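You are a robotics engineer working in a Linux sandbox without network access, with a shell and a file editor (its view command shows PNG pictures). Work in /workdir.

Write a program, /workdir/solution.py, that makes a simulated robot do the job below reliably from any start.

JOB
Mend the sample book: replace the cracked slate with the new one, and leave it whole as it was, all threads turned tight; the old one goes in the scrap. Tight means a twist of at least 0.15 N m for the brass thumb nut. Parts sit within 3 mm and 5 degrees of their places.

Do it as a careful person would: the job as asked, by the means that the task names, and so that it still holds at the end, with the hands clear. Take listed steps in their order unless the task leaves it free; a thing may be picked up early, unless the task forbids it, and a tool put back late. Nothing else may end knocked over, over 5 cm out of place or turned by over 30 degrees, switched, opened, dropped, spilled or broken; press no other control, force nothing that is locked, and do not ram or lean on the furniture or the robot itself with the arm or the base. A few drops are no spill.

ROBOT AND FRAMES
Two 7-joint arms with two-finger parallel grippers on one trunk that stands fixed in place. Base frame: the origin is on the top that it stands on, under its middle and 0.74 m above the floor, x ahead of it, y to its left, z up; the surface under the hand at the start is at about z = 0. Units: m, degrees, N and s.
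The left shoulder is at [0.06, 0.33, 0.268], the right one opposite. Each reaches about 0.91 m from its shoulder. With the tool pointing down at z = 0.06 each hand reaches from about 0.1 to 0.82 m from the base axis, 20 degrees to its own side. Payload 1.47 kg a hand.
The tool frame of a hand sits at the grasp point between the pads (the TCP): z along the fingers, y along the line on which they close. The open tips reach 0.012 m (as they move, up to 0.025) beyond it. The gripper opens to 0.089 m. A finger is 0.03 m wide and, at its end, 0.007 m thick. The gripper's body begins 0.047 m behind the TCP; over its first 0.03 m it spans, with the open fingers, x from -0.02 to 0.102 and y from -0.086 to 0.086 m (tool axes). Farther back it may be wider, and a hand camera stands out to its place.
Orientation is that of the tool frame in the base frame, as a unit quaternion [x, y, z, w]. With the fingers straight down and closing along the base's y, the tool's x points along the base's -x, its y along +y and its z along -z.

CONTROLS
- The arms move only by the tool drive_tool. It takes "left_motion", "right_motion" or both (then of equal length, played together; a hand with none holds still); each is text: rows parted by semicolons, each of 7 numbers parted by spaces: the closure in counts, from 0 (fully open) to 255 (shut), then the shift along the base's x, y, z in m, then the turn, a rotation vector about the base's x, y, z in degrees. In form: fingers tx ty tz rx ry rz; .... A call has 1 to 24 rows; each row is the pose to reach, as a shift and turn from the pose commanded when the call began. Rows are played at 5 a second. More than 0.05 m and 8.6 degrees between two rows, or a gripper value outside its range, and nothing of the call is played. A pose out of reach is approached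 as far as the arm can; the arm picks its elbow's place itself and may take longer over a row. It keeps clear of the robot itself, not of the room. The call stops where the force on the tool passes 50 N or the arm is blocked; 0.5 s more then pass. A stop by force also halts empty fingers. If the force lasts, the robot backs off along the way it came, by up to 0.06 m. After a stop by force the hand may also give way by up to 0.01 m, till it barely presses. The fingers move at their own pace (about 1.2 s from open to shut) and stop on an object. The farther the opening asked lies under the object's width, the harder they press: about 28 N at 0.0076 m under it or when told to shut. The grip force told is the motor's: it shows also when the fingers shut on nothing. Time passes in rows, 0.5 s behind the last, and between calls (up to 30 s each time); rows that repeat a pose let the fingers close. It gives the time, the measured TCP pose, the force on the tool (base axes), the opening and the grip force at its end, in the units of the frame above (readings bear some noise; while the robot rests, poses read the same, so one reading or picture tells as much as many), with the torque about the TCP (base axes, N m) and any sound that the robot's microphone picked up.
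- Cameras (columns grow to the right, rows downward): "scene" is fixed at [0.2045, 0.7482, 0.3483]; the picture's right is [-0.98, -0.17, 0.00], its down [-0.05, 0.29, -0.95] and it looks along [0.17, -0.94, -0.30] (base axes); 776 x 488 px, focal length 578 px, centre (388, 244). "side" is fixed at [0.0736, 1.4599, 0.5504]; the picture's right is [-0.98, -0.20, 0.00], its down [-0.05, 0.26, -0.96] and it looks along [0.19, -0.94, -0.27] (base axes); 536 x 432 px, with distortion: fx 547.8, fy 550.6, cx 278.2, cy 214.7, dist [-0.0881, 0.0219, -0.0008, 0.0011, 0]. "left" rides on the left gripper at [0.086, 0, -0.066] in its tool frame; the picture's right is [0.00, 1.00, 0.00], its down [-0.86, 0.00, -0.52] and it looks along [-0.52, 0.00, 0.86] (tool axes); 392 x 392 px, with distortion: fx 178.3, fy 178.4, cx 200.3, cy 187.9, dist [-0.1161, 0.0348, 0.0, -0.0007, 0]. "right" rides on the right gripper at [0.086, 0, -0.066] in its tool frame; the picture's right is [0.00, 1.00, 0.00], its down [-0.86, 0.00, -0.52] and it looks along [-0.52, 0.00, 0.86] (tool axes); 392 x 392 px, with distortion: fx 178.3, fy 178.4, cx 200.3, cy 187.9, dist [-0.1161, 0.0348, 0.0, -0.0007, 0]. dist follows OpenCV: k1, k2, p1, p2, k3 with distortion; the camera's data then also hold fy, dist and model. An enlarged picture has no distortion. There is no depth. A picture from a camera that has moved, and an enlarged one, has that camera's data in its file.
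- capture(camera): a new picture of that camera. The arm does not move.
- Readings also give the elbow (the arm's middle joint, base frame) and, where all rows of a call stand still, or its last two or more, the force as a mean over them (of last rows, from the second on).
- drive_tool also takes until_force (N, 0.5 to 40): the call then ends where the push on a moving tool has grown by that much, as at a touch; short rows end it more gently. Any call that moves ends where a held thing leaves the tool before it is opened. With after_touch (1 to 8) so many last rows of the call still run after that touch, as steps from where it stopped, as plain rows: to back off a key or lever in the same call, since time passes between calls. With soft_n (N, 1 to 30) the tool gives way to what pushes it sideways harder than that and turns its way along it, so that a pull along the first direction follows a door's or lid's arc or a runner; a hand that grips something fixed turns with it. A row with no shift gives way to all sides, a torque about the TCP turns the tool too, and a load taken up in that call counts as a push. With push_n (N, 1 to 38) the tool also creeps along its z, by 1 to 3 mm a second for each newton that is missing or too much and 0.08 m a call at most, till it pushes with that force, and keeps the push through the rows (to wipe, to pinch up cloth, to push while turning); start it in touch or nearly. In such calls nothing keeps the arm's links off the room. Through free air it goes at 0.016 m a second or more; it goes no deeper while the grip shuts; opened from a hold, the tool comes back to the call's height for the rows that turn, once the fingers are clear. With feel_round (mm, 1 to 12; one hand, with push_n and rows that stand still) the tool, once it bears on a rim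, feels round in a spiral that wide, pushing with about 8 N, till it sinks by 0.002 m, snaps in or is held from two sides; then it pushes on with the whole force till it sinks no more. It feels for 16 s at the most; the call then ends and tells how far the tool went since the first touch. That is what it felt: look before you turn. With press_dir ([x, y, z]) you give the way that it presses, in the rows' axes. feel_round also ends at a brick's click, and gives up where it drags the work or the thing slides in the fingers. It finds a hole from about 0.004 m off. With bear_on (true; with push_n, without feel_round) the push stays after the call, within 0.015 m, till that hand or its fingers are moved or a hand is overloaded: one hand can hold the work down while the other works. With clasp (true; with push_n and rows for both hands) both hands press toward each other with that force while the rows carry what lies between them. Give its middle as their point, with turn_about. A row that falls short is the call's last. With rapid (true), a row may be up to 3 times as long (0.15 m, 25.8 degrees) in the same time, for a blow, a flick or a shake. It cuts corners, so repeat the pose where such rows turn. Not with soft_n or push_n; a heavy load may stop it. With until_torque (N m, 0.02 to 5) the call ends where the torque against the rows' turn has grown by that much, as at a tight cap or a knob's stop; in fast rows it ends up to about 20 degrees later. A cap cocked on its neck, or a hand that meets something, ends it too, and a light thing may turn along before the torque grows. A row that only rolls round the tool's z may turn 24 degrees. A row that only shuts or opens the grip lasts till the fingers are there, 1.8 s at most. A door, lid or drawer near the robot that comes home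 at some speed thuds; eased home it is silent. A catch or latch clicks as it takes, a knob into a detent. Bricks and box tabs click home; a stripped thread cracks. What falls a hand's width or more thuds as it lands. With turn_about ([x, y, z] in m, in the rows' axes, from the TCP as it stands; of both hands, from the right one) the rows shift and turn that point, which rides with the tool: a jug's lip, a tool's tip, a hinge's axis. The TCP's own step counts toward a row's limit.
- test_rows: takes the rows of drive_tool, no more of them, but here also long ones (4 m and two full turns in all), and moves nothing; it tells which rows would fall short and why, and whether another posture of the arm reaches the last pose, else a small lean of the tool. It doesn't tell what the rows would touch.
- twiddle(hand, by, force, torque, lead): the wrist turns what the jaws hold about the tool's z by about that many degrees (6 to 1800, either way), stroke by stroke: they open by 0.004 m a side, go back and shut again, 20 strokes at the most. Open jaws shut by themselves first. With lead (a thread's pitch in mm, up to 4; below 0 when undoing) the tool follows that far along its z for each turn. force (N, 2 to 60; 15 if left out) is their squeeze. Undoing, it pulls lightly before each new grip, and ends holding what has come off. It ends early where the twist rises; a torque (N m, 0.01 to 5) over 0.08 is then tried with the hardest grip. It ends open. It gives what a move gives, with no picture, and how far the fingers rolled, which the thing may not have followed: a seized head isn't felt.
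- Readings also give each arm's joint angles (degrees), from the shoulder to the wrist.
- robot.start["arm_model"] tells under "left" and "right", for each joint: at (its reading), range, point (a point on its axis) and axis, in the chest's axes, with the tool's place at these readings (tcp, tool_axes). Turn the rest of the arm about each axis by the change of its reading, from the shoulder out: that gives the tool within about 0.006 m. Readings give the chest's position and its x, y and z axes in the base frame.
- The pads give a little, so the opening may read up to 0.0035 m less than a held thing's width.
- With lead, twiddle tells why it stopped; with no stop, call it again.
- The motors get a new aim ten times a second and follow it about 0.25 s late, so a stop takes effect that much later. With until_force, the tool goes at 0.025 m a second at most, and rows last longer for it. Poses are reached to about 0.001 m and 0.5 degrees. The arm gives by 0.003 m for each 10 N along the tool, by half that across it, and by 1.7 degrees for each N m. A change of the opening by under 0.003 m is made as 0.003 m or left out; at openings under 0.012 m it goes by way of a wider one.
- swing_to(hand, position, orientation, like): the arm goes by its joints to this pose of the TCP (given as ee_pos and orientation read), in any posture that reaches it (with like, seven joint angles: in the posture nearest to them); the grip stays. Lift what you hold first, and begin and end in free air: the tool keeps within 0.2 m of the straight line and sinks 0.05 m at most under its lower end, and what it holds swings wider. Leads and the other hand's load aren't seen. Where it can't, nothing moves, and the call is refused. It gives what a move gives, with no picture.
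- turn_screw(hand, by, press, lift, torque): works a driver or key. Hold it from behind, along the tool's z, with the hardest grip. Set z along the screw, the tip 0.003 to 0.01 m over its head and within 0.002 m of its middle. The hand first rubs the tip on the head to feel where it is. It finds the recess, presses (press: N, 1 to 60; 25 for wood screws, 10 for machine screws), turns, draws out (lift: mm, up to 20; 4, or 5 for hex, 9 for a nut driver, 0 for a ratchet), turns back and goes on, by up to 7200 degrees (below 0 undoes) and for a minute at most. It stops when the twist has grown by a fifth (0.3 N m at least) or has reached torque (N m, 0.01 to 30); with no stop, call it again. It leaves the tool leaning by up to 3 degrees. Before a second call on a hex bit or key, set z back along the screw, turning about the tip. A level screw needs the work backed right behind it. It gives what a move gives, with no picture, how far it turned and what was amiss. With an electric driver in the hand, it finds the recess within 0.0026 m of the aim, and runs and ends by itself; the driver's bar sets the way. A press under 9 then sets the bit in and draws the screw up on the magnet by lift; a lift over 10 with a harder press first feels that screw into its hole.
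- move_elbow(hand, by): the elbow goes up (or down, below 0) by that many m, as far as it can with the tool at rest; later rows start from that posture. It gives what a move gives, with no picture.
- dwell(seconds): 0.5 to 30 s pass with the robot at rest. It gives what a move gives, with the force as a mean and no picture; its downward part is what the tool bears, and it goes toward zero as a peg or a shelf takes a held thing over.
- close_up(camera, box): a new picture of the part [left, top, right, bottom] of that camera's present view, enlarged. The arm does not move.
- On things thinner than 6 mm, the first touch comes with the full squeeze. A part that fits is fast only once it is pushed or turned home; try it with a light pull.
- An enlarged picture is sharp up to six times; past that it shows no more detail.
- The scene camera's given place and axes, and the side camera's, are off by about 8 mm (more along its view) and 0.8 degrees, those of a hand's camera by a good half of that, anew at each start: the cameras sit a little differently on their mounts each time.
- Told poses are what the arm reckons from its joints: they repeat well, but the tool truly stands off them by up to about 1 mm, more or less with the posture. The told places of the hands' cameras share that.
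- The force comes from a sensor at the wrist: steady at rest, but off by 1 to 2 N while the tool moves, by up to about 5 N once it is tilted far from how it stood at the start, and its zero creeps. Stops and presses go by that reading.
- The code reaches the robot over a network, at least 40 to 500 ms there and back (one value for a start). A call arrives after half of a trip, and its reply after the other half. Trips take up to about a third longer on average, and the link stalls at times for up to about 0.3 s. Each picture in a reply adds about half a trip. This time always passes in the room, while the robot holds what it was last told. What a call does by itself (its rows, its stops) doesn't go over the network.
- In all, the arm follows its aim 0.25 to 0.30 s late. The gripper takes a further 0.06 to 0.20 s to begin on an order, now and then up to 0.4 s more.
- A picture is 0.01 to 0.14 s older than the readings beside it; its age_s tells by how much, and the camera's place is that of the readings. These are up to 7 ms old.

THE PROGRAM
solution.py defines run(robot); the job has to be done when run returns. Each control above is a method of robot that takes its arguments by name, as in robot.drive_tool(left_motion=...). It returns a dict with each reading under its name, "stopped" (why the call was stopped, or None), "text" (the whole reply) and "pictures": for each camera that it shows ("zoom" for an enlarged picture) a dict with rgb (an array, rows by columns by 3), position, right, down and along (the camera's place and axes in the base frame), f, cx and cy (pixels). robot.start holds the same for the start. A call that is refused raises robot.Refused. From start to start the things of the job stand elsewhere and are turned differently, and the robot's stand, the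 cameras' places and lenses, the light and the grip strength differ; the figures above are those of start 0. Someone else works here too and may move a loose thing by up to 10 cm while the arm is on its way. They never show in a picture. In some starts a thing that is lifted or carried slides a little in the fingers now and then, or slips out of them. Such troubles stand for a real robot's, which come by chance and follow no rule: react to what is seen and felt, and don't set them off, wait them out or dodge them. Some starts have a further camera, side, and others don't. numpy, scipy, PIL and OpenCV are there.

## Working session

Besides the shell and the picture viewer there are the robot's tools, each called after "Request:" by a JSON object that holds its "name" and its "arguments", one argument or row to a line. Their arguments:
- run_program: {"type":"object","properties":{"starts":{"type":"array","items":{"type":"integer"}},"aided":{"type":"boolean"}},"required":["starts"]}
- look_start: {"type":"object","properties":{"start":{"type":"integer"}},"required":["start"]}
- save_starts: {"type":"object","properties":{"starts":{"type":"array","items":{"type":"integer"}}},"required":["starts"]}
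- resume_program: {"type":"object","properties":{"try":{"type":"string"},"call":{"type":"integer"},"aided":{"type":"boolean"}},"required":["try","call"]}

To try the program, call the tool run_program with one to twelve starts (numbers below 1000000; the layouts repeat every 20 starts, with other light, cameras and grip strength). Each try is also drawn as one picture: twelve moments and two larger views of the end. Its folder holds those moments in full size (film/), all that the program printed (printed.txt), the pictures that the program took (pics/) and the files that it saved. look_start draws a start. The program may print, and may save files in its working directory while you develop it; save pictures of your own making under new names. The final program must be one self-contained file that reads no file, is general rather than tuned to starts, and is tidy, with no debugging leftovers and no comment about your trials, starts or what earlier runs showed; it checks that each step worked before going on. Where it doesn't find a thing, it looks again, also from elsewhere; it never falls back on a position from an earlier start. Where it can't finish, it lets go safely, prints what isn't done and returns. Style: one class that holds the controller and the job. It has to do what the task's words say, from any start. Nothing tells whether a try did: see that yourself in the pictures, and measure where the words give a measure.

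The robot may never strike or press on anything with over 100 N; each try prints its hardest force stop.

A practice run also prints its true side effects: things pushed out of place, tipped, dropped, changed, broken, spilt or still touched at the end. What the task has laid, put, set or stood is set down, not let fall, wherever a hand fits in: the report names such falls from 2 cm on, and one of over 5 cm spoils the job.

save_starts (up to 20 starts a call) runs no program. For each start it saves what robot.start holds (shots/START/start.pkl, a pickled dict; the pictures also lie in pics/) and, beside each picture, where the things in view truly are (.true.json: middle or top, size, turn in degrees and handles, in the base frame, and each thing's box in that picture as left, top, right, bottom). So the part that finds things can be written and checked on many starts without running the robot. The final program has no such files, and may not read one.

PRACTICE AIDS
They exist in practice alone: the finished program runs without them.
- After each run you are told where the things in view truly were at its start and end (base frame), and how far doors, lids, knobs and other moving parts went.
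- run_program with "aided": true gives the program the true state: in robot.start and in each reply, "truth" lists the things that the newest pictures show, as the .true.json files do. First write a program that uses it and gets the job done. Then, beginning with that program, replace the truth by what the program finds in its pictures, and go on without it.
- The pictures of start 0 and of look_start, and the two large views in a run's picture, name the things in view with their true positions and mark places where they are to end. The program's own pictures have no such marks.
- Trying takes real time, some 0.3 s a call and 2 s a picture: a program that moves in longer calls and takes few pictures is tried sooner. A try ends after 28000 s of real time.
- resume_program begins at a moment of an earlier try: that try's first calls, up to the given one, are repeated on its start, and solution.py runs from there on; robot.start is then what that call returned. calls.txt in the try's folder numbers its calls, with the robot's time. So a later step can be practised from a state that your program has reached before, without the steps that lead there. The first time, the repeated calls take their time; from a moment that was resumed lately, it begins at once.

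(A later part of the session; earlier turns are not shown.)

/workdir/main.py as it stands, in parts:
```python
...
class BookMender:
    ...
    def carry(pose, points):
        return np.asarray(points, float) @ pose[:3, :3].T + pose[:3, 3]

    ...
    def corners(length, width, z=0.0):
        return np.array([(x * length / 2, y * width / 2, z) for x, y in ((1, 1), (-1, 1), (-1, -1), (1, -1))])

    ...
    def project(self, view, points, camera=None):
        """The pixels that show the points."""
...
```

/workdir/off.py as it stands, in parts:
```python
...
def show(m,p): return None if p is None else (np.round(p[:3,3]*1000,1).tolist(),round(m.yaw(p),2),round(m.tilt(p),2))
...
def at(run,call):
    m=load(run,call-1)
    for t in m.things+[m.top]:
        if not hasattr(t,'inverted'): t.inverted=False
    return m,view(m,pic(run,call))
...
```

```bash
cd /workdir && sed -n 1150,1480p main.py; cat devtail.py; cat mk.sh lg.sh ev.sh
```

```text
        self.move(held_at(5, 95, lever - 0.01), step=0.002, until_force=4.0)
        lever = self.carry(self.aim, (0, 0, PAD_MIDDLE))[2] - 0.001
        self.play([held_at(5 + 80 * share, 95 * (1 - share ** 1.5), lever) for share in np.linspace(0, 1, 48)])
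        self.move(held_at(90, 0, lever), step=0.002, until_force=8.0)
        self.in_hand, self.held.inverted = self.frame((0, 0, 0), 180) @ self.in_hand, False
        self.let_go()

    def lay_aside(self):
        """Lay the held thing on a free part of the table."""
        thing = self.held
        for _ in range(3):
            spot = self.free_spot(thing)
            if self.lay_down(spot) if self.tilt(self.in_hand) < 20 else self.tip_down(spot):
                return
            thing.pose = spot
            self.free &= ~self.footprint(thing)
        raise RuntimeError('no free place was found for the %s' % thing.name)

    def reachable_goal(self):
        """The goal nearest in turn that the load can be brought to as it is held; None if there is none."""
        hold, now = np.linalg.inv(self.in_hand), self.aim @ self.in_hand
        goals = self.delivers(self.held, hold, self.stance, spare=-0.003) if self.tilt(self.in_hand) < 8 else []
        return min(goals, key=lambda goal: abs(self.wrap(self.yaw(goal) - self.yaw(now))), default=None)

    def scrap_plate(self):
        """Lay the held plate in the middle of the tray."""
        if self.reachable_goal() is not None:
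            self.locate_past_load(self.tray, self.yaw(self.reachable_goal() @ np.linalg.inv(self.in_hand)), 0.125)
        if self.reachable_goal() is None:
            return self.lay_aside()
        if not self.lay_down(self.reachable_goal()):
            raise RuntimeError('something is in the way in the tray')

    def line_up(self, seat):
        """Hold the load just over the post; gives the tool pose that would put it at seat."""
        for _ in range(3):
            self.travel(self.at_height(seat @ np.linalg.inv(self.in_hand), CARRY_HEIGHT))
            before = self.in_hand
            if not self.inspect_load() or self.tilt(self.in_hand) > 8 or abs(self.in_hand[0, 3]) > 0.015:
                break
            if self.gap(before, self.in_hand) < 0.003:
                return seat @ np.linalg.inv(self.in_hand)
        name = self.held.name
        self.lay_aside()
        raise RuntimeError('the %s has shifted in the fingers' % name)

    def grope(self, goal, count, torque):
        """The goal after one more step of a spiral; given the torque of what bears, only that hole takes the step."""
        angles = np.sqrt(11.0 * np.array([count, count + 1]))
        step = np.diff(0.00014 * angles * np.exp(1j * angles))[0]
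        if torque is None:
            return self.shifted(goal, step.real, step.imag)
        plate = goal @ self.in_hand
        span = math.copysign(PIN_X - POST_X, -torque @ plate[:3, 1])
        swing = self.frame((0.6 * step.real, step.imag / 2, 0), math.degrees(step.imag / span))
        return plate @ swing @ np.linalg.inv(self.in_hand)

    def give_way(self, goal, push, torque):
        """The goal, moved as far as a side force has bent the arm and a little farther."""
        gain = 1 + 1.2 / np.linalg.norm(push[:2])
        turned = goal @ self.frame((0, 0, 0), -gain * torque[2] / TWIST_STIFFNESS)
        return self.shifted(turned, *gain * push[:2] / SIDE_STIFFNESS)

    def feed(self, goal, depth):
        """Work the load down the post by this depth: give way to side forces, and peck round where it bears.

        Gives the goal as corrected, and whether the load got there.
        """
        over = POST_TOP + SIZE[self.held.shape][2] - (goal @ self.in_hand)[2, 3]
        sunk, lag, ledge, count = -0.003, np.zeros(2), np.inf, 0
        self.move(self.shifted(goal, z=over - sunk), step=0.004, rest=3)
        force, moment = self.force(), self.moment()
        while count < 45:
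            push, torque, tool, peck = self.force() - force, self.moment() - moment, self.tool(), []
            bears = push[2] > 1.5
            if np.linalg.norm(push[:2]) > 1.0 + 0.4 * bears * push[2]:
                goal = self.give_way(goal, push, torque)
            elif not bears:
                lag = np.clip(lag + 0.5 * (goal - tool)[:2, 3], -0.0012, 0.0012)
            if bears:
                if tool[2, 3] < ledge - 0.0012:
                    ledge, count = tool[2, 3], 0
                goal = self.grope(goal, count, torque if sunk > SIZE['plate'][2] else None)
                peck = [self.shifted(self.aim, z=0.0005 + 0.0004 * push[2])]
                peck += [self.at_height(self.shifted(goal, *lag), peck[0][2, 3])] * 2
                sunk -= 0.0005 * (push[2] > 4.0)
                count += 1
            elif sunk >= depth:
                return self.shifted(goal, *lag), True
            else:
                sunk = min(depth, sunk + 0.0014)
            self.play(peck + [self.shifted(goal, *lag, over - sunk)] * 4)
        return goal, False

    def slide_home(self, goal):
        """Slide the plate down post and pin, going on from where it rubs. False if it does not get to the stack."""
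        for _ in range(8):
            near = self.tool()[2, 3] < goal[2, 3] + 0.005
            if self.move(self.shifted(goal, z=-0.005 if near else 0.003), step=0.001 if near else 0.003, until_force=4.0):
                if abs(self.tool()[2, 3] - goal[2, 3]) < 0.002:
                    return True
                goal = self.at_height(self.aim, goal[2, 3])
            elif near:
                break
        return False

    def thread_plate(self):
        """Put the held plate on the book's post and pin, and let go once it lies on the stack."""
        plate = self.held
        if plate.inverted:
            by_end = abs(self.in_hand[0, 3] - END_GRIP) < 0.005
            return self.turn_over() if by_end and not self.stance else self.lay_aside()
        if self.reachable_goal() is not None and abs(self.in_hand[0, 3]) < 0.012:
            self.locate_past_load(self.top, self.yaw(self.top.pose @ np.linalg.inv(self.in_hand)), 0.09)
        if self.reachable_goal() is None or abs(self.in_hand[0, 3]) >= 0.012:
            return self.lay_aside()
        goal, on = self.feed(self.line_up(self.reachable_goal()), POST_TOP - POST_SHOULDER + 0.003)
        if not on or not self.slide_home(goal):
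            raise RuntimeError('the %s does not go home' % plate.name)
        self.let_go()

    # ------------------------------------------------------------------ the nut

    def rolled(self, tool, angle):
        """A tool pose turned anticlockwise, as seen from above, and risen as the thread does."""
        return self.shifted(tool @ self.frame((0, 0, 0), -angle), z=THREAD_PITCH * angle / 360)

    def grasp_nut(self, tightening):
        """Bring the open fingers round the nut on its post; gives that pose and the turn of one stroke."""
        stance = self.grips(self.nut)[0][0]
        first, last = STROKE[stance][::-1] if tightening else STROKE[stance]
        height = np.clip(self.nut.pose[2, 3], NUT_TOP, NUT_TOP + THREAD_LENGTH) + GRIP_HEIGHT['nut']
        grip = self.from_polar(*self.polar(self.nut.pose[:2, 3]), height, first)
        self.lower_open_hand(stance, grip, OPENING['nut'], self.nut)
        return grip, last - first

    def unscrew(self):
        """Turn the nut off its post, stroke by stroke, under a light pull that tells when it is free."""
        nut, pull = self.nut, 0.0012
        grip, stroke = self.grasp_nut(tightening=False)
        for _ in range(math.ceil(9 * 360 / stroke)):
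            self.move(grip, turn_step=22.0, rest=3)
            unloaded = self.force()
            self.close_on(nut)
            self.move(self.shifted(self.rolled(grip, 10.0), z=pull), turn_step=10.0)
            self.move(self.shifted(self.rolled(grip, stroke), z=pull), turn_step=22.0, rest=3)
            if (self.force() - unloaded)[2] > -1.8:
                if not self.move(self.shifted(self.aim, z=0.008), step=0.001, until_force=3.0):
                    nut.pose = self.level(self.shifted(self.tool(), z=-GRIP_HEIGHT['nut']))
                    self.take_up(nut)
                    return self.lift()
            self.set_opening(OPENING['nut'])
            grip = self.at_height(grip, self.rolled(grip, stroke)[2, 3])
        raise RuntimeError('the nut does not come off')

    def start_nut(self):
        """Put the held nut on the post and give it its first turn."""
        if self.reachable_goal() is not None:
            yaws = [self.yaw(self.top.pose) + way for way in (0, 180)]
            self.locate_past_load(self.top, max(yaws, key=lambda yaw: self.leeway(self.top.pose[:2, 3], yaw, self.stance)), 0.06)
        if self.reachable_goal() is None:
            return self.lay_aside()
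        last, first = STROKE[self.stance]
        *post, height = self.reachable_goal()[:3, 3]
        yaw = self.polar(post)[1] + first + self.yaw(FINGERS_DOWN @ self.in_hand)
        goal = self.line_up(self.frame((*post, height + THREAD_LENGTH), yaw))
        goal, on = self.feed(goal, 0.003)
        if not on:
            raise RuntimeError('the nut does not go on the post')
        pressed = self.at_height(goal, min(self.aim[2, 3], self.tool()[2, 3]) - 0.002)
        self.move(pressed, step=0.001)
        self.move(self.rolled(pressed, last - first), turn_step=12.0, until_torque=SNUG_TORQUE)
        self.let_go()

    def tighten(self):
        """Turn the nut down, stroke by stroke, till it twice withstands the tightening torque."""
        grip, stroke = self.grasp_nut(tightening=True)
        for _ in range(math.ceil(9 * 360 / -stroke)):
            self.move(grip, turn_step=22.0)
            self.close_on(self.nut)
            end = self.shifted(self.rolled(grip, stroke), z=-0.0002)
            tight = (self.move(end, turn_step=12.0, until_torque=SNUG_TORQUE)
                     and all(self.move(end, turn_step=2.0, until_torque=TIGHT_TORQUE) for _ in range(2)))
            self.set_opening(OPENING['nut'])
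            if tight:
                self.nut.pose = self.at_height(self.nut.pose, NUT_TOP)
                return self.rise()
            grip = self.at_height(grip, max(self.rolled(grip, stroke)[2, 3], NUT_TOP + GRIP_HEIGHT['nut']))
        self.rise()
        raise RuntimeError('the nut does not come tight')

    # ------------------------------------------------------------------ the job

    def on_post(self):
        seat = self.goals(self.nut)[0]
        return self.gap(self.nut.pose, seat, axes=2) < 0.005 and self.tilt(self.nut.pose) < 15

    def within_tray(self, thing):
        corners = self.carry(np.linalg.inv(self.tray.pose) @ thing.pose, self.vertices(thing.shape))
        return bool(np.all(abs(corners[:, :2]) < np.array(SIZE['tray'][:2]) / 2) and np.all(corners[:, 2] < 0))

    def is_aside(self, thing):
        """Whether a thing lies flat on the table, with room round it."""
        body = self.carry(thing.pose, self.vertices(thing.shape))
        return (body[:, 2].max() < SIZE[thing.shape][2] + 0.006 and self.room(body, thing).min() > 0.02
                and not self.within_tray(thing))

    def is_scrapped(self, plate):
        if self.within_tray(plate):
            self.search(self.tray)
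        return self.within_tray(plate)

    def is_in_book(self, plate):
        """Whether a plate lies in its place on the stack; if so, it counts as the book's top from now on."""
        seat = self.goals(plate)[0]
        if plate.inverted or self.gap(plate.pose, seat) > 0.004 or np.linalg.norm(self.turn(plate.pose, seat)) > 3:
            return False
        self.things = self.others(self.top)
        plate.pose, self.top = self.level(plate.pose, seat[2, 3]), plate
        return True

    def recover(self):
        """After a mishap, get the hand clear, with its load if it still has one."""
        if self.strained and self.aim[2, 3] > POST_TOP + 0.03:
            inward = self.shoulder + (0.35, 0.0) - self.aim[:2, 3]
            self.move(self.shifted(self.aim, *0.04 * inward / np.linalg.norm(inward)))
        if self.held is not None:
            return self.lift()
        if self.closure == 255:
            self.set_opening(min(max(self.width() + 0.014, OPENING['nut']), FULL_OPENING))
        self.rise()

    def attempt(self, step, tries=4):
        """Repeat a step until it reports success."""
        troubled = False
        for _ in range(tries):
            try:
                if troubled:
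                    self.recover()
                troubled = False
                if step() is not False:
                    return
            except (RuntimeError, self.robot.Refused) as trouble:
                print('Trying again:', trouble)
                troubled = True
        raise RuntimeError('a step failed %d times' % tries)

    def bring(self, thing, arrived, put):
        """Move a thing with put until a picture shows that it has arrived."""
        def step():
            if self.held is None:
                self.locate(thing)
                if arrived(thing):
                    return True
                self.pick(thing)
            if self.held is not None:
                self.lay_aside() if self.strained else put()
            return False

        self.attempt(step, tries=20)

    def open_book(self):
        """Take off the nut and the plates down to the cracked slate; gives the plates laid aside."""
        def nut_is_off(nut):
            if self.on_post() or nut.pose[2, 3] < NUT_TOP - 0.01:
                return self.is_aside(nut)
            self.search(self.top)
            return False

        self.nut.pose = self.goals(self.nut)[0]
        self.bring(self.nut, nut_is_off, self.lay_aside)
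        lifted = []
        while self.top.pose[2, 3] > BACK_SIZE[2] + SIZE['plate'][2] / 2:
            plate = self.top
            self.attempt(lambda: self.locate(plate))
            if np.linalg.norm((plate.colour - SLATE)[:2]) < 0.15:
                plate.name, plate.colour, self.cracked_slate = 'cracked slate', self.new_slate.colour, plate
                return lifted
            self.bring(plate, self.is_aside, self.lay_aside)
            lifted.append(plate)
        raise RuntimeError('there is no slate in the book')

    def fasten(self):
        """Screw the nut on. False if it came tight before it was down on the cover."""
        self.bring(self.nut, lambda nut: self.on_post(), self.start_nut)
        self.tighten()
        self.locate(self.nut)
        if self.on_post() and self.nut.pose[2, 3] < NUT_TOP + THREAD_LENGTH / 2:
            return True
        self.bring(self.nut, self.is_aside, self.lay_aside)
        return False

    def mend(self):
        self.attempt(self.make_ready)
        self.attempt(self.survey, tries=2)
        self.attempt(self.calibrate)
        lifted = self.open_book()
        self.to_do.pop(0)
        self.bring(self.cracked_slate, self.is_scrapped, self.scrap_plate)
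        self.to_do.pop(0)
        self.bring(self.new_slate, self.is_in_book, self.thread_plate)
        self.to_do.pop(0)
        for plate in reversed(lifted):
            self.bring(plate, self.is_in_book, self.thread_plate)
        self.to_do.pop(0)
        self.attempt(self.fasten)
        self.to_do.pop(0)

    def withdraw(self):
        """Lay down what the hand holds, and lift it clear."""
        self.recover()
        if self.held is not None:
            self.lay_aside()
        self.rise(HOVER_HEIGHT + 0.06)

    def run(self):
        for stage in (self.mend, lambda: self.attempt(self.withdraw)):
            try:
                stage()
            except RuntimeError as trouble:
                print('Stopped:', trouble)
        print('Not done: ' + '; '.join(self.to_do) if self.to_do else 'The book is mended.')


def run(robot):
    BookMender(robot).run()


import pickle, traceback, sys, zlib, base64
class Dev(BookMender):
    NAMES={'cover':'sample book cover','new slate':'new slate','scrap tray':'scrap tray','thumb nut':'brass thumb nut','cracked slate':'cracked slate'}
    OWN=('f','g','n','k','T','robot','reading')
    def __init__(s,robot,state=None):
        s.f=open('log.txt','w'); s.g=open('states.txt','w'); s.n=0; s.k=0; s.T={}
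        if state:
            s.robot=robot; s.n,d=pickle.loads(zlib.decompress(base64.b64decode(state))); s.__dict__.update(d)
            [setattr(t,'inverted',getattr(t,'inverted',False)) for t in s.things]
            s.reading=robot.start if 'right_ee_pos' in robot.start else d['last']
        else: super().__init__(robot)
        s.keep(robot.start)
    def dump(s):
        d={k:v for k,v in s.__dict__.items() if k not in s.OWN}
        d['lens']={**s.lens,'rgb':np.zeros_like(s.lens['rgb'])}
        d['last']={k:v for k,v in s.reading.items() if k not in('pictures','truth','text')}
        print(s.n,base64.b64encode(zlib.compress(pickle.dumps((s.n,d)),6)).decode(),file=s.g,flush=True)
    def keep(s,r):
        for t in r.get('truth',[]): s.T[t['name']]=t
    def log(s,*a): print(*a,file=s.f,flush=True)
    def P(s,p):
        if p is None: return None
        return '(%.1f %.1f %.1f y%.2f t%.2f,%.2f)'%(*(p[:3,3]*1000),s.yaw(p),math.degrees(p[2,0]),math.degrees(p[2,1]))
    def call(s,control,**a):
        if control in('capture','close_up'): s.dump()
        s.n+=1
        try: r=super().call(control,**a)
        except Exception as e:
            s.log(s.n,control,'REFUSED',e); raise
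        s.keep(r); h='right'
        fr=sys._getframe(1); st=[]
        while fr and len(st)<2:
            n=fr.f_code.co_name
            if n not in('play','move','call','wrapped','look'): st.append(n)
            fr=fr.f_back
        if control in('capture','close_up'): s.log(s.n,'PIC','<'.join(st))
        elif 'right_ee_pos' in r:
            ex={k:(v[:160] if isinstance(v,str) else v) for k,v in r.items() if not k.startswith(('left_','right_','chest','truth','text','pictures','time_s','right joints','left joints')) and v is not None}
            s.log(s.n,'%.0fs'%r['time_s'],'<'.join(st),s.P(s.tool()),'F',s.force().round(1).tolist(),'M',r[h+'_moment'],'w%.1f'%(1000*s.width()),'q',[round(x) for x in r[h+'_joint angles']],ex or '')
        return r
    def fit(s,view,thing,guess,**k):
        p=super().fit(view,thing,guess,**k); s.k+=1
        t=s.T.get(s.NAMES.get(thing.name,'oak sample'))
        s.log('   fit',s.k,thing.name,s.P(p),'guess',s.P(guess),('truth %s %s %s'%(t['centre'],t['yaw'],t['tilt'])) if t else '')
        im=np.uint8(view.rgb[...,::-1]*(0.6+0.4*s.clear_for(view,thing)[...,None])).copy(); q=guess if p is None else p
        for x in s.project(view,s.carry(q,s.edges(view,thing.shape,q)[0])): cv2.circle(im,tuple(int(round(np.clip(y,-99,999)*16)) for y in x),10,(0,0,255) if p is None else (0,255,0),-1,cv2.LINE_AA,4)
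        if s.k<200: cv2.imwrite('fit%03d.jpg'%s.k,im,[cv2.IMWRITE_JPEG_QUALITY,80])
        return p
    def calibrate(s):
        ok=super().calibrate(); e=s.mount_error; s.log('   mount',ok,(e[:3,3]*1000).round(1),Rotation.from_matrix(e[:3,:3]).as_rotvec(degrees=True).round(2),s.P(s.top.pose)); return ok
    def inspect_load(s):
        ok=super().inspect_load(); s.log('   in hand',ok,s.P(FINGERS_DOWN@s.in_hand)); return ok
    def feed(s,goal,a):
        s.dump(); s.log('   FEED',s.P(goal),a); n=s.n; r=super().feed(goal,a); s.log('   FED',s.P(r[0]),r[1],s.n-n,'calls'); return r
    def recover(s):
        s.dump(); s.log('   RECOVER',sys.exc_info()[1]); return super().recover()
    def note(s,thing,pose,*a):
        r=super().note(thing,pose,*a); s.log('   NOTE',thing.name,s.P(thing.pose),'moved %.1f'%(r*1e3),s.tr(thing)); return r
    def drop(s,where,spread,p):
        if not CHAOS or s.held is None: return
        D=s.__dict__.setdefault('drops',{}); key=(s.held.name,where)
        rng=np.random.default_rng([CHAOS,s.n])
        if D.get(key,0)>=p: return
        D[key]=D.get(key,0)+1
        off=rng.uniform(-spread,spread,2); g=s.shifted(s.aim@s.frame((0,0,0),rng.uniform(-15,15)),*off)
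        if s.reaches(g,s.stance): s.move(g)
        s.dump(); s.log('   DROP',s.held.name,where,(off*1e3).round()); print('DROP',s.held.name,where,s.n)
        s.closure=int(255*(1-OPENING[s.held.shape]/FULL_OPENING)); s.play([s.aim]*3)
    def line_up(s,seat):
        r=super().line_up(seat); s.drop('post',0.02 if s.held is s.nut else 0.045,2); return r
    def lift(s):
        book=s.gap(s.aim,s.top.pose,axes=2)<0.02; super().lift()
        if book: s.drop('lift',0.03,1)
    def attempt(s,step,tries=4): return super().attempt(step,tries*2 if CHAOS and tries>10 else tries)
    def clear_grip(s,thing):
        r=super().clear_grip(thing); s.log('   GRIP',thing.name,r and (r[0],s.P(np.linalg.inv(thing.pose)@r[1]@FINGERS_DOWN),r[2])); return r
    def tr(s,thing):
        t=s.T.get(s.NAMES.get(thing.name,'oak sample'))
        return ('truth %s %s %s'%(t['centre'],t['yaw'],t['tilt'])) if t else ''
    def silhouette_pose(s,views,thing,place):
        r=super().silhouette_pose(views,thing,place)
        s.log('   SILHOUETTE',thing.name,s.P(None if r is None else r@s.frame((0,0,-SIZE[thing.shape][2]/2))),None if r is None else round(s.tilt(r)),s.tr(thing))
        ims=[]
        for v in views:
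            im=np.uint8(v.rgb[...,::-1]).copy()
            if r is not None:
                p=s.project(v,s.carry(r,s.vertices(thing.shape))); n=len(p)//2
                for a in range(n):
                    for i,j,c in((a,(a+1)%n,(0,255,0)),(a,a+n,(0,0,255))): cv2.line(im,tuple(np.int32(p[i]*16)),tuple(np.int32(p[j]*16)),c,1,cv2.LINE_AA,4)
            ims.append(cv2.resize(im,(392,392)))
        cv2.imwrite('sil%03d.jpg'%s.n,np.hstack(ims)); return r
    def refine(s,*a):
        r=super().refine(*a); s.log('   REFINED',s.P(r[0]@s.frame((0,0,-.005))),round(s.tilt(r[0])),'inverted',r[1]); return r
    def turning_place(s):
        s.dump(); r=super().turning_place(); s.log('   TURNING',s.P(r)); return r
    def drag_free(s,thing):
        s.dump(); s.log('   DRAG',thing.name,s.P(thing.pose)); return super().drag_free(thing)
    def free_spot(s,thing):
        p=super().free_spot(thing); im=np.dstack([s.free*255,(~s.tall)*255,(~s.taken(thing))*255]).astype(np.uint8)
        s.log('   SPOT',thing.name,s.P(p))
        i=((p[:2,3]-(MAP_X[0],MAP_Y[0]))/CELL).astype(int); cv2.circle(im,(int(i[1]),int(i[0])),3,(0,0,255),-1); cv2.imwrite('map%03d.png'%s.n,im[::-1,::-1]); return p
STATE=None; CHAOS=0
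def run(robot):
    d=Dev(robot,STATE)
    try: experiment(d) if STATE else d.run()
    except Exception: traceback.print_exc(file=sys.stdout)
    print('calls',d.n,'time',d.reading['time_s'])
#!/bin/bash
# mk.sh [run call experimentfile]
cd /workdir; cat main.py devtail.py > solution.py
if [ -n "$1" ]; then awk -v n=$2 '$1<=n{k=$1} END{print "state at",k}' runs/$1/states.txt; echo "STATE='$(awk -v n=$2 '$1<=n{s=$2} END{print s}' runs/$1/states.txt)'" >> solution.py; cat $3 >> solution.py; fi
python3 -c "import ast;ast.parse(open('solution.py').read())"
#!/bin/bash
# lg.sh run from to
awk -v a=$2 -v b=$3 '/^[0-9]/{n=$1} n>=a && n<=b' runs/$1/log.txt | sed -E 's/ q \[[^]]*\]//; s/ guess \([^)]*\)//; s/, /,/g' | cut -c1-${4:-190}
#!/bin/bash
# ev.sh run from to : events only
awk -v a=$2 -v b=$3 '/^[0-9]/{n=$1} n>=a && n<=b && /^   [A-Z]/{print n,$0}' runs/$1/log.txt | sed -E 's/, /,/g; s/  +/ /g; s/\.00//g' | cut -c1-${4:-150}
```

```bash
cd /workdir && ./lg.sh 031_start23 255 300 200; ls runs/031_start23 | head -40
```

```text
255 428s travel<locate_past_load (378.3 -278.3 115.0 y-110.94 t-0.32,0.06) F [-0.1,-0.1,-1.7] M [0.02,-0.03,0.01] w50.0 
256 PIC locate_past_load<thread_plate
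   fit 75 sample (285.7 -268.6 35.4 y-110.91 t-0.16,0.07) truth [0.461,-0.412,0.005] -90.0 0
   fit 76 sample (285.8 -268.7 35.7 y-110.81 t-0.04,0.01) truth [0.461,-0.412,0.005] -90.0 0
   NOTE sample (285.8 -268.7 36.0 y-110.81 t-0.00,0.00) moved 1.4 truth [0.461,-0.412,0.005] -90.0 0
257 430s travel<line_up (285.7 -269.2 114.5 y-111.35 t0.12,0.22) F [-0.2,0.3,-1.9] M [-0.04,-0.05,0.01] w50.0 
258 PIC inspect_load<inspect_load
   fit 77 new slate (285.1 -269.2 99.9 y-111.31 t-0.16,-0.87) truth [0.286,-0.27,0.095] -111.0 1
   in hand True (0.2 -0.5 -14.6 y0.04 t0.00,0.00)
259 431s drop<line_up (290.6 -256.7 115.3 y-105.11 t0.02,0.16) F [-0.3,0.2,-1.8] M [-0.02,-0.07,0.01] w50.0 
   DROP new slate post [ 5. 13.]
260 432s drop<line_up (291.1 -256.2 115.1 y-105.11 t0.02,0.16) F [-0.2,0.3,-0.1] M [-0.04,-0.05,0.01] w66.4 
   RECOVER None
261 433s rise<recover (290.1 -256.1 139.9 y-105.11 t-0.07,0.09) F [0.3,0.2,0.0] M [-0.03,0.03,0.01] w66.4 
262 439s travel<locate (291.0 -256.1 139.7 y47.39 t0.10,0.05) F [-0.1,0.3,0.7] M [-0.05,-0.03,0.01] w66.4 
263 441s travel<locate (290.8 -256.4 140.2 y74.63 t0.09,0.07) F [-0.1,0.1,0.4] M [-0.01,-0.02,0.01] w66.4 
264 PIC locate<step
   fit 78 new slate None truth [0.335,-0.28,0.017] -111.0 29
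265 443s set_opening<search (290.8 -256.5 140.1 y75.05 t0.00,0.00) F [-0.1,0.2,0.5] M [-0.02,-0.01,0.0] w88.4 
266 446s travel<examine (290.6 -256.4 220.2 y17.72 t0.21,0.15) F [-0.1,0.5,0.2] M [-0.06,-0.03,-0.01] w88.4 
267 PIC examine<search
   fit 79 new slate None truth [0.335,-0.28,0.017] -111.0 29
   fit 80 new slate None truth [0.335,-0.28,0.017] -111.0 29
   fit 81 new slate None truth [0.335,-0.28,0.017] -111.0 29
268 450s travel<examine (290.7 -256.5 219.5 y-57.23 t0.01,0.26) F [-0.4,0.6,0.4] M [-0.09,-0.07,0.0] w88.4 
269 PIC examine<search
   fit 82 new slate None truth [0.335,-0.28,0.017] -111.0 29
   fit 83 new slate None truth [0.335,-0.28,0.017] -111.0 29
   fit 84 new slate None truth [0.335,-0.28,0.017] -111.0 29
270 456s travel<examine (290.9 -256.1 220.3 y92.92 t0.07,0.25) F [-0.1,0.4,0.7] M [-0.07,-0.03,0.0] w88.4 
271 457s travel<examine (290.9 -256.2 220.3 y92.75 t-0.01,0.32) F [-0.2,0.4,0.5] M [-0.05,-0.04,0.0] w88.4 
272 PIC examine<search
   fit 85 new slate None truth [0.335,-0.28,0.017] -111.0 29
   fit 86 new slate None truth [0.335,-0.28,0.017] -111.0 29
   fit 87 new slate None truth [0.335,-0.28,0.017] -111.0 29
   SILHOUETTE new slate (336.1 -278.5 19.8 y69.12 t0.01,39.01) 43 truth [0.335,-0.28,0.017] -111.0 29
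   REFINED (334.4 -277.9 17.1 y-110.88 t-0.04,-27.23) 28 inverted False
   NOTE new slate (336.6 -278.8 21.5 y-110.88 t-0.04,-27.23) moved 51.3 truth [0.335,-0.28,0.017] -111.0 29
   GRIP new slate None
   DRAG new slate (336.6 -278.8 21.5 y-110.88 t-0.04,-27.23)
273 465s travel<drag_free (327.7 -274.1 156.2 y-69.64 t-0.06,0.32) F [-0.4,0.6,0.4] M [-0.09,-0.07,0.0] w88.4 
274 467s travel<drag_free (336.2 -278.9 139.6 y-110.94 t0.06,0.32) F [-0.6,0.2,0.4] M [-0.03,-0.1,0.0] w88.4 
275 469s set_opening<drag_free (336.4 -278.5 139.9 y-110.78 t-0.13,0.19) F [-0.3,0.4,0.4] M [-0.03,-0.07,0.01] w0.0 
276 471s drag_free<drag_free (336.5 -279.6 68.3 y-110.94 t0.06,0.32) F [-0.2,0.6,0.5] M [-0.1,-0.04,0.02] w0.0 
277 474s drag_free<drag_free (337.3 -278.6 48.0 y-110.94 t-0.13,0.19) F [-0.5,0.4,1.1] M [-0.07,-0.11,-0.01] w0.0 {'stopped': "stopped in row 12 (right hand): the force on the tool changed by as much 
278 478s drag_free<drag_free (365.9 -286.5 31.1 y-110.94 t-0.13,0.19) F [-0.3,0.5,0.3] M [-0.08,-0.05,0.01] w0.0 
279 480s rise<drag_free (365.9 -286.9 140.4 y-110.94 t-0.16,0.03) F [0.0,0.5,0.3] M [-0.08,-0.02,0.01] w0.0 
280 482s set_opening<drag_free (365.9 -286.9 140.1 y-110.94 t-0.06,0.09) F [-0.2,0.5,0.2] M [-0.08,-0.07,0.01] w66.8 
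281 487s travel<locate (370.9 -289.0 140.4 y41.58 t0.19,-0.17) F [-0.4,0.2,0.4] M [-0.04,-0.06,-0.01] w66.8 
282 489s travel<locate (371.8 -288.9 140.7 y69.06 t0.32,-0.06) F [-0.4,0.5,0.0] M [-0.07,-0.08,0.0] w66.8 
283 PIC locate<step
   fit 88 new slate None truth [0.335,-0.279,0.016] -111.0 28
   fit 89 new slate None truth [0.335,-0.279,0.016] -111.0 28
   fit 90 new slate None truth [0.335,-0.279,0.016] -111.0 28
284 491s set_opening<search (371.7 -289.0 140.6 y68.97 t0.22,-0.12) F [-0.4,0.4,0.2] M [-0.04,-0.08,0.0] w88.8 
285 494s travel<examine (365.3 -286.3 220.4 y8.26 t0.35,-0.09) F [0.0,0.4,0.5] M [-0.04,-0.01,0.0] w88.8 
286 PIC examine<search
   fit 91 new slate None truth [0.335,-0.279,0.016] -111.0 28
   fit 92 new slate (338.1 -278.6 25.5 y-110.17 t-0.21,-2.31) truth [0.335,-0.279,0.016] -111.0 28
287 PIC examine<search
   fit 93 new slate None truth [0.335,-0.279,0.016] -111.0 28
   fit 94 new slate None truth [0.335,-0.279,0.016] -111.0 28
   fit 95 new slate None truth [0.335,-0.279,0.016] -111.0 28
288 499s travel<examine (365.1 -286.8 220.1 y-66.90 t0.10,-0.06) F [-0.3,0.4,0.3] M [-0.05,-0.05,0.0] w88.8 
289 PIC examine<search
   fit 96 new slate None truth [0.335,-0.279,0.016] -111.0 28
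   fit 97 new slate (338.3 -278.9 23.5 y-110.64 t-0.24,-2.22) truth [0.335,-0.279,0.016] -111.0 28
290 PIC examine<search
   fit 98 new slate None truth [0.335,-0.279,0.016] -111.0 28
   fit 99 new slate None truth [0.335,-0.279,0.016] -111.0 28
   fit 100 new slate None truth [0.335,-0.279,0.016] -111.0 28
291 506s travel<examine (364.9 -286.3 220.2 y83.11 t0.07,-0.25) F [-0.7,0.8,-0.1] M [-0.11,-0.07,-0.01] w88.8 
292 507s travel<examine (365.2 -286.0 220.7 y83.11 t0.08,-0.09) F [-0.3,0.5,0.4] M [-0.04,-0.03,-0.01] w88.8 
293 PIC examine<search
   fit 101 new slate None truth [0.335,-0.279,0.016] -111.0 28
   fit 102 new slate (337.9 -279.5 18.9 y-110.85 t0.21,0.36) truth [0.335,-0.279,0.016] -111.0 28
294 PIC examine<search
   fit 103 new slate None truth [0.335,-0.279,0.016] -111.0 28
   fit 104 new slate None truth [0.335,-0.279,0.016] -111.0 28
   fit 105 new slate None truth [0.335,-0.279,0.016] -111.0 28
   SILHOUETTE new slate (336.6 -278.7 19.7 y-110.69 t-0.08,-38.42) 42 truth [0.335,-0.279,0.016] -111.0 28
   REFINED (335.2 -278.0 17.2 y-110.80 t-0.37,-27.57) 29 inverted False
   NOTE new slate (337.4 -278.9 21.6 y-110.80 t-0.37,-27.57) moved 29.2 truth [0.335,-0.279,0.016] -111.0 28
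   GRIP new slate None
   DRAG new slate (337.4 -278.9 21.6 y-110.80 t-0.37,-27.57)
295 516s travel<drag_free (343.1 -280.3 156.7 y-71.36 t-0.07,-0.09) F [-0.5,0.5,0.2] M [-0.07,-0.09,0.0] w88.8 
296 518s travel<drag_free (337.1 -278.9 140.7 y-110.68 t0.03,0.16) F [-0.6,0.3,0.4] M [-0.04,-0.09,0.0] w88.8 
297 520s set_opening<drag_free (337.1 -278.9 140.6 y-110.68 t0.03,0.16) F [-0.5,0.2,0.3] M [-0.03,-0.08,0.0] w0.0 
298 522s drag_free<drag_free (336.9 -279.8 68.8 y-110.68 t0.12,0.22) F [-0.5,0.2,0.7] M [-0.03,-0.1,0.01] w0.0 
299 525s drag_free<drag_free (338.7 -279.3 47.3 y-110.68 t-0.00,0.00) F [0.7,-0.3,2.0] M [-0.06,-0.09,-0.02] w0.0 {'stopped': "stopped in row 14 (right hand): the force on the tool changed by as much 
300 530s drag_free<drag_free (366.4 -286.6 31.4 y-110.68 t0.09,0.07) F [-0.6,0.4,0.5] M [-0.06,-0.1,0.0] w0.0 
calls.txt
film
film.png
fit001.jpg
fit002.jpg
fit003.jpg
fit004.jpg
fit005.jpg
fit006.jpg
fit007.jpg
fit008.jpg
fit009.jpg
fit010.jpg
fit011.jpg
fit012.jpg
fit013.jpg
fit014.jpg
fit015.jpg
fit016.jpg
fit017.jpg
fit018.jpg
fit019.jpg
fit020.jpg
fit021.jpg
fit022.jpg
fit023.jpg
fit024.jpg
fit025.jpg
fit026.jpg
fit027.jpg
fit028.jpg
fit029.jpg
fit030.jpg
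fit031.jpg
fit032.jpg
fit033.jpg
fit034.jpg
fit035.jpg
fit036.jpg
fit037.jpg
```

```bash
cd /workdir && ls runs | grep 031; for s in 27 21; do echo == $s; cat runs/031_start$s/printed.txt | uniq -c | cut -c1-150 | head -50; done
```

```text
031_start20
031_start21
031_start22
031_start23
031_start24
031_start26
031_start27
031_start38
== 27
      1 DROP cover lift 121
      1 Trying again: the cover left the fingers
      1 DROP sample lift 157
      1 Trying again: the sample left the fingers
      1 DROP cracked slate lift 193
      1 Trying again: the cracked slate left the fingers
      1 Stopped: a step failed 40 times
      1 Not done: the cracked slate is not in the scrap; the new slate is not in the book; the book is not closed; the nut is not tight
      1 calls 938 time 1766.1
== 21
      1 DROP cover lift 133
      1 Trying again: the cover left the fingers
      1 Trying again: the fingers met something on the way to the cover
      1 Trying again: the cover left the fingers
      1 DROP sample lift 189
      1 Trying again: the sample left the fingers
      1 Trying again: the fingers met something on the way to the sample
      1 DROP cracked slate lift 257
      3 Trying again: the cracked slate left the fingers
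      3 Trying again: the scrap tray was not where it had been
      1 Trying again: the cracked slate left the fingers
      1 Trying again: the scrap tray was not where it had been
      1 Trying again: the fingers missed the cracked slate
      2 Trying again: the scrap tray was not where it had been
      1 Trying again: the cracked slate left the fingers
      1 Trying again: the scrap tray was not where it had been
      1 Trying again: the cracked slate left the fingers
      7 Trying again: the scrap tray was not where it had been
      3 Trying again: the cracked slate left the fingers
      5 Trying again: the scrap tray was not where it had been
      1 Trying again: the cracked slate left the fingers
      2 Trying again: the scrap tray was not where it had been
      1 Trying again: the new slate left the fingers
      1 DROP new slate post 1224
      1 Trying again: the new slate left the fingers
      1 Trying again: the fingers met something on the way to the new slate
      1 DROP new slate post 1298
      1 Trying again: the new slate left the fingers
      1 DROP sample post 1369
      1 Trying again: the sample left the fingers
      1 DROP sample post 1408
      1 Trying again: the sample left the fingers
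      1 DROP cover post 1607
      1 Trying again: the cover left the fingers
      1 DROP cover post 1705
      2 Trying again: the cover left the fingers
      1 DROP thumb nut post 1840
      1 Trying again: the thumb nut left the fingers
      1 DROP thumb nut post 1882
      1 Trying again: the thumb nut left the fingers
      1 Trying again: the thumb nut has shifted in the fingers
      1 The book is mended.
      1 calls 2003 time 3774.3
```

```bash
cd /workdir && ./ev.sh 031_start21 255 460 170 | head -70; ./lg.sh 031_start21 330 400 150 | grep -A6 "PIC locate_past"| head -40
```

```text
257 DROP cracked slate lift [-29. -16.]
258 RECOVER None
268 SILHOUETTE cracked slate (374.6 -13.4 14.1 y68.39 t-1.28,-8.57) 9 truth [0.374,-0.014,0.011] -112.0 174
268 REFINED (375.0 -13.0 11.0 y68.43 t-2.41,7.59) 8 inverted True
268 NOTE cracked slate (375.7 -13.1 16.0 y68.43 t-2.41,7.59) moved 51.1 truth [0.374,-0.014,0.011] -112.0 174
268 GRIP cracked slate None
268 DRAG cracked slate (375.7 -13.1 16.0 y68.43 t-2.41,7.59)
285 SILHOUETTE cracked slate (353.2 -11.1 11.3 y73.02 t-0.89,10.89) 11 truth [0.352,-0.011,0.011] -107.0 173
285 REFINED (353.5 -10.8 12.2 y72.95 t-1.91,5.98) 6 inverted True
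285 NOTE cracked slate (354.0 -10.8 17.2 y72.95 t-1.91,5.98) moved 8.6 truth [0.352,-0.011,0.011] -107.0 173
285 GRIP cracked slate (0,'(15.0 -0.0 14.5 y0 t0,-0)',0.066)
292 RECOVER None
304 SILHOUETTE cracked slate (353.0 -13.2 10.8 y-99.45 t0.40,-11.90) 12 truth [0.352,-0.013,0.01] -99.0 172
304 REFINED (353.6 -12.8 13.3 y-99.42 t0.96,-11.38) 11 inverted True
304 NOTE cracked slate (354.6 -12.9 18.2 y-99.42 t0.96,-11.38) moved 2.3 truth [0.352,-0.013,0.01] -99.0 172
304 GRIP cracked slate (0,'(-0.0 0.0 14.5 y180 t0,-0)',0.066)
313 SPOT cracked slate (360.0 -260.0 10.0 y-119.87 t-0,0)
314 RECOVER None
325 SILHOUETTE cracked slate (347.4 -157.7 9.4 y-92.40 t-0.25,11.57) 12 truth [0.347,-0.157,05] -92.0 180
325 REFINED (348.0 -157.1 5.6 y-92.29 t0.36,-0.60) 1 inverted True
325 NOTE cracked slate (348.1 -157.0 10.0 y-92.29 t-0,0) moved 64.9 truth [0.347,-0.157,05] -92.0 180
325 GRIP cracked slate (0,'(45.0 0.0 14.5 y180 t0,0)',0.066)
334 SPOT cracked slate (410.0 -240.0 10.0 y179.66 t0,0)
347 NOTE scrap tray (240.3 93.8 26.0 y71.02 t0,0) moved 15.5 truth [0.24,0.093,0.013] -109.0 0
347 RECOVER None
356 SILHOUETTE cracked slate (411.2 -239.0 4.5 y0.27 t0.07,0.25) 0 truth [0.41,-0.239,05] -180.0 180
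356 REFINED (411.3 -239.4 5.6 y0.26 t0.23,1.89) 2 inverted True
356 NOTE cracked slate (411.3 -239.6 10.0 y0.26 t0,0) moved 1.0 truth [0.41,-0.239,05] -180.0 180
356 GRIP cracked slate (0,'(0.0 0.0 14.5 y0 t0,0)',0.066)
366 SPOT cracked slate (360.0 -260.0 10.0 y60.15 t0,0)
379 NOTE scrap tray (240.2 93.5 26.0 y71.03 t0,0) moved 0.4 truth [0.24,0.093,0.013] -109.0 0
379 RECOVER None
388 SILHOUETTE cracked slate (359.9 -261.4 5.8 y59.37 t0.48,0.97) 1 truth [0.36,-0.262,05] -120.0 180
388 REFINED (360.7 -262.0 5.9 y59.52 t0.15,1.31) 1 inverted True
388 NOTE cracked slate (360.8 -262.1 10.0 y59.52 t0,0) moved 1.8 truth [0.36,-0.262,05] -120.0 180
388 GRIP cracked slate (0,'(0.0 0.0 14.5 y-0 t0,0)',0.066)
398 SPOT cracked slate (360.0 -260.0 10.0 y60.19 t0,0)
411 NOTE scrap tray (240.4 93.6 26.0 y71.03 t0,0) moved 0.3 truth [0.24,0.093,0.013] -109.0 0
411 RECOVER None
420 SILHOUETTE cracked slate (361.1 -259.2 6.1 y59.45 t0.03,-4.06) 4 truth [0.361,-0.26,05] -120.0 180
420 REFINED (362.1 -259.8 5.6 y59.61 t0.14,1.53) 2 inverted True
420 NOTE cracked slate (362.3 -259.9 10.0 y59.61 t0,0) moved 1.7 truth [0.361,-0.26,05] -120.0 180
420 GRIP cracked slate (0,'(0.0 0.0 14.5 y-0 t0,0)',0.066)
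429 RECOVER None
440 SILHOUETTE cracked slate (389.5 -141.4 39.2 y68.16 t24.06,-0.02) 25 truth [0.389,-0.141,0.039] -112.0 156
440 REFINED (390.2 -141.2 40.0 y68.08 t23.37,-0.12) 24 inverted True
440 NOTE cracked slate (389.5 -143.0 44.6 y68.08 t23.37,-0.12) moved 47.4 truth [0.389,-0.141,0.039] -112.0 156
440 GRIP cracked slate (0,'(0.0 0.0 14.5 y-0 t0,0)',0.066)
449 SPOT cracked slate (360.0 -260.0 10.0 y59.89 t0,0)
334 PIC locate_past_load<scrap_plate
   fit 126 scrap tray None truth [0.24,0.093,0.013] -109.0 0
   fit 127 scrap tray None truth [0.24,0.093,0.013] -109.0 0
   fit 128 scrap tray None truth [0.24,0.093,0.013] -109.0 0
   SPOT cracked slate (410.0 -240.0 10.0 y179.66 t0.00,0.00)
335 630s travel<carry_over (365.5 -239.6 115.0 y0.11 t-0.23,-0.11) F [0.3,-0.6,-2.2] M [0.11,0.14,-0.01] w49.9 
336 PIC inspect_load<inspect_load
--
366 PIC locate_past_load<scrap_plate
   fit 158 scrap tray None truth [0.24,0.093,0.013] -109.0 0
   fit 159 scrap tray None truth [0.24,0.093,0.013] -109.0 0
   fit 160 scrap tray None truth [0.24,0.093,0.013] -109.0 0
   SPOT cracked slate (360.0 -260.0 10.0 y60.15 t0.00,0.00)
367 692s travel<carry_over (360.5 -260.0 114.2 y59.59 t-0.07,0.36) F [0.0,-0.7,-2.5] M [0.12,0.0,-0.01] w49.9 
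368 PIC inspect_load<inspect_load
--
398 PIC locate_past_load<scrap_plate
   fit 190 scrap tray None truth [0.24,0.093,0.013] -109.0 0
   fit 191 scrap tray None truth [0.24,0.093,0.013] -109.0 0
   fit 192 scrap tray None truth [0.24,0.093,0.013] -109.0 0
   SPOT cracked slate (360.0 -260.0 10.0 y60.19 t0.00,0.00)
399 755s travel<carry_over (360.2 -259.6 114.7 y59.75 t-0.57,0.07) F [0.0,-0.7,-2.1] M [0.12,-0.01,-0.01] w49.9 
400 PIC inspect_load<inspect_load
```

```bash
cd /workdir && ./lg.sh 031_start21 331 334 200; ./lg.sh 031_start21 363 366 200; python3 -c "
import cv2,numpy as np
ims=[cv2.resize(cv2.imread('runs/031_start21/fit%03d.jpg'%k),(392,392)) for k in (126,127,158,159)]
cv2.imwrite('v/a.png',np.hstack(ims))"
```

```text
331 618s pick<step (345.9 -202.2 25.8 y88.06 t-0.24,-0.08) F [0.0,-0.7,-1.6] M [0.02,0.0,-0.01] w49.9 
332 622s lift<lift (346.3 -202.1 115.1 y88.06 t-0.16,0.00) F [0.2,-0.8,-2.4] M [0.04,0.02,-0.01] w49.9 
333 625s travel<locate_past_load (369.6 33.7 114.9 y77.57 t0.18,0.14) F [0.1,-0.9,-2.1] M [0.03,0.01,-0.01] w49.9 
334 PIC locate_past_load<scrap_plate
   fit 126 scrap tray None truth [0.24,0.093,0.013] -109.0 0
   fit 127 scrap tray None truth [0.24,0.093,0.013] -109.0 0
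   fit 128 scrap tray None truth [0.24,0.093,0.013] -109.0 0
   SPOT cracked slate (410.0 -240.0 10.0 y179.66 t0.00,0.00)
363 683s lift<lift (411.0 -239.9 36.2 y0.23 t-0.00,0.11) F [0.2,-0.5,-2.2] M [0.08,0.01,-0.01] w49.9 
364 685s rise<lift (410.5 -240.6 114.1 y0.11 t-0.00,0.11) F [0.3,-0.6,-2.5] M [0.1,0.03,-0.01] w49.9 
365 688s travel<locate_past_load (350.2 29.1 115.0 y70.72 t0.25,0.04) F [0.1,-0.8,-2.4] M [0.14,0.01,-0.01] w49.9 
366 PIC locate_past_load<scrap_plate
   fit 158 scrap tray None truth [0.24,0.093,0.013] -109.0 0
   fit 159 scrap tray None truth [0.24,0.093,0.013] -109.0 0
   fit 160 scrap tray None truth [0.24,0.093,0.013] -109.0 0
   SPOT cracked slate (360.0 -260.0 10.0 y60.15 t0.00,0.00)
```

View /workdir/v/a.png

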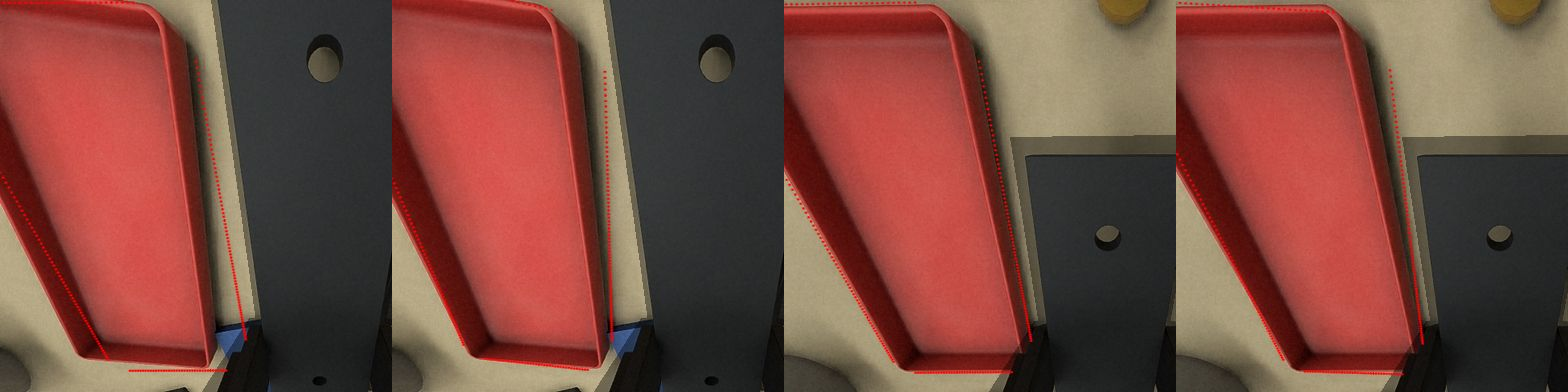

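```bash
cd /workdir && cat off.py; ls runs/031_start21/pics | wc -l; ls runs/031_start21/pics | sed -n 1,8p; ls runs/031_start21/pics | grep -E "^36[0-9]"
```

```text
import sys,pickle,json,glob,time,zlib,base64,numpy as np,cv2,types
import main,cam
from main import *
np.set_printoptions(precision=4,suppress=True,linewidth=200)
def raw(run,n):
    line=[l for l in open(f'runs/{run}/states.txt') if int(l.split()[0])<=n][-1]
    return pickle.loads(zlib.decompress(base64.b64decode(line.split()[1])))[1]
def load(run,n):
    d=raw(run,n)
    m=BookMender.__new__(BookMender); m.__dict__.update(d); m.reading=dict(d['last']); return m
def old(run,n):
    d=raw(run,n); S=int(run.split('start')[1])%20
    m=BookMender(types.SimpleNamespace(start=pickle.load(open(f'shots/{S}/start.pkl','rb'))))
    m.reading=dict(d['last']); m.stance=0
    for k in('mount_error','bracket','table_colour'):
        v=d[k]; setattr(m,k,v['right'] if isinstance(v,dict) else v)
    m.free,m.tall=d['free'],d['tall']
    m.top.pose=d['cover'].pose; m.tray.pose=d['tray'].pose; m.new_slate.pose=d['new_slate'].pose; m.nut.pose=d['nut'].pose
    m.d=d
    return m
def view(m,base,width=None):
    p=cam.load(base); b=m.bracket
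    T=m.told_pose(p)@np.linalg.inv(b)
    m.reading['right_ee_pos']=T[:3,3]; m.reading['right_orientation']=Rotation.from_matrix(T[:3,:3]).as_quat()
    if width: m.reading['right_grip_width']=width
    return m.read_picture(p)
def draw(m,v,thing,pose,k=2):
    im=cv2.resize(np.uint8(v.rgb[...,::-1]*(0.6+0.4*m.clear_for(v,thing)[...,None])),None,fx=k,fy=k,interpolation=cv2.INTER_CUBIC)
    if pose is not None:
        mk_=m.trace(v,thing,pose,0.002)
        for p in mk_.seen: cv2.circle(im,tuple(int(round((x*k+.5*(k-1))*16)) for x in p),20,(0,255,0),-1,cv2.LINE_AA,4)
        for p in m.project(v,m.carry(pose,m.edges(v,thing.shape,pose)[0])): cv2.circle(im,tuple(int(round((x*k+.5*(k-1))*16)) for x in p),10,(0,0,255),-1,cv2.LINE_AA,4)
    return im
def show(m,p): return None if p is None else (np.round(p[:3,3]*1000,1).tolist(),round(m.yaw(p),2),round(m.tilt(p),2))
def pic(run,call):
    calls=[int(l.split()[0]) for l in open(f'runs/{run}/calls.txt') if l.split()[-1]=='close_up']
    zs=sorted(glob.glob(f'runs/{run}/pics/*_zoom.png'),key=lambda p:int(p.split('/')[-1].split('_')[0]))
    return zs[calls.index(call)][:-4]
def at(run,call):
    m=load(run,call-1)
    for t in m.things+[m.top]:
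        if not hasattr(t,'inverted'): t.inverted=False
    return m,view(m,pic(run,call))
def wire(m,v,shape,pose,k=1,col=(0,255,0)):
    im=np.uint8(v.rgb[...,::-1]).copy()
    if pose is not None:
        p=m.project(v,m.carry(pose,m.vertices(shape))); n=len(p)//2
        for a in range(n):
            for i,j,c in((a,(a+1)%n,col),(a,a+n,(0,0,255))): cv2.line(im,tuple(np.int32(p[i]*16)),tuple(np.int32(p[j]*16)),c,1,cv2.LINE_AA,4)
    return im
824
000_left.json
000_left.png
000_right.json
000_right.png
000_scene.json
000_scene.png
000_side.json
000_side.png
364_zoom.json
364_zoom.png
367_zoom.json
367_zoom.png
369_zoom.json
369_zoom.png
```

```bash
cd /workdir && cat > t1.py <<'E'
from off import *
m,v=at('031_start21',366)
T=m.tray.pose; print(show(m,T))
k=3
im=cv2.resize(np.uint8(v.rgb[...,::-1]),None,fx=k,fy=k,interpolation=cv2.INTER_CUBIC)
for (L,W,z,c) in ((0.23,0.115,0,(0,255,0)),(0.23,0.115,-0.026,(255,0,0)),(0.222,0.107,-0.026,(0,255,255))):
    p=m.project(v,m.carry(T,m.corners(L,W,z)))*k+1
    cv2.polylines(im,[np.int32(p*16)],True,c,1,cv2.LINE_AA,4)
print(im.shape)
cv2.imwrite('v/a.png',cv2.resize(im,(1000,1000)))
E
python3 t1.py
```

```text
([240.3, 93.8, 26.0], 71.02, 0.0)
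(1176, 1176, 3)
```

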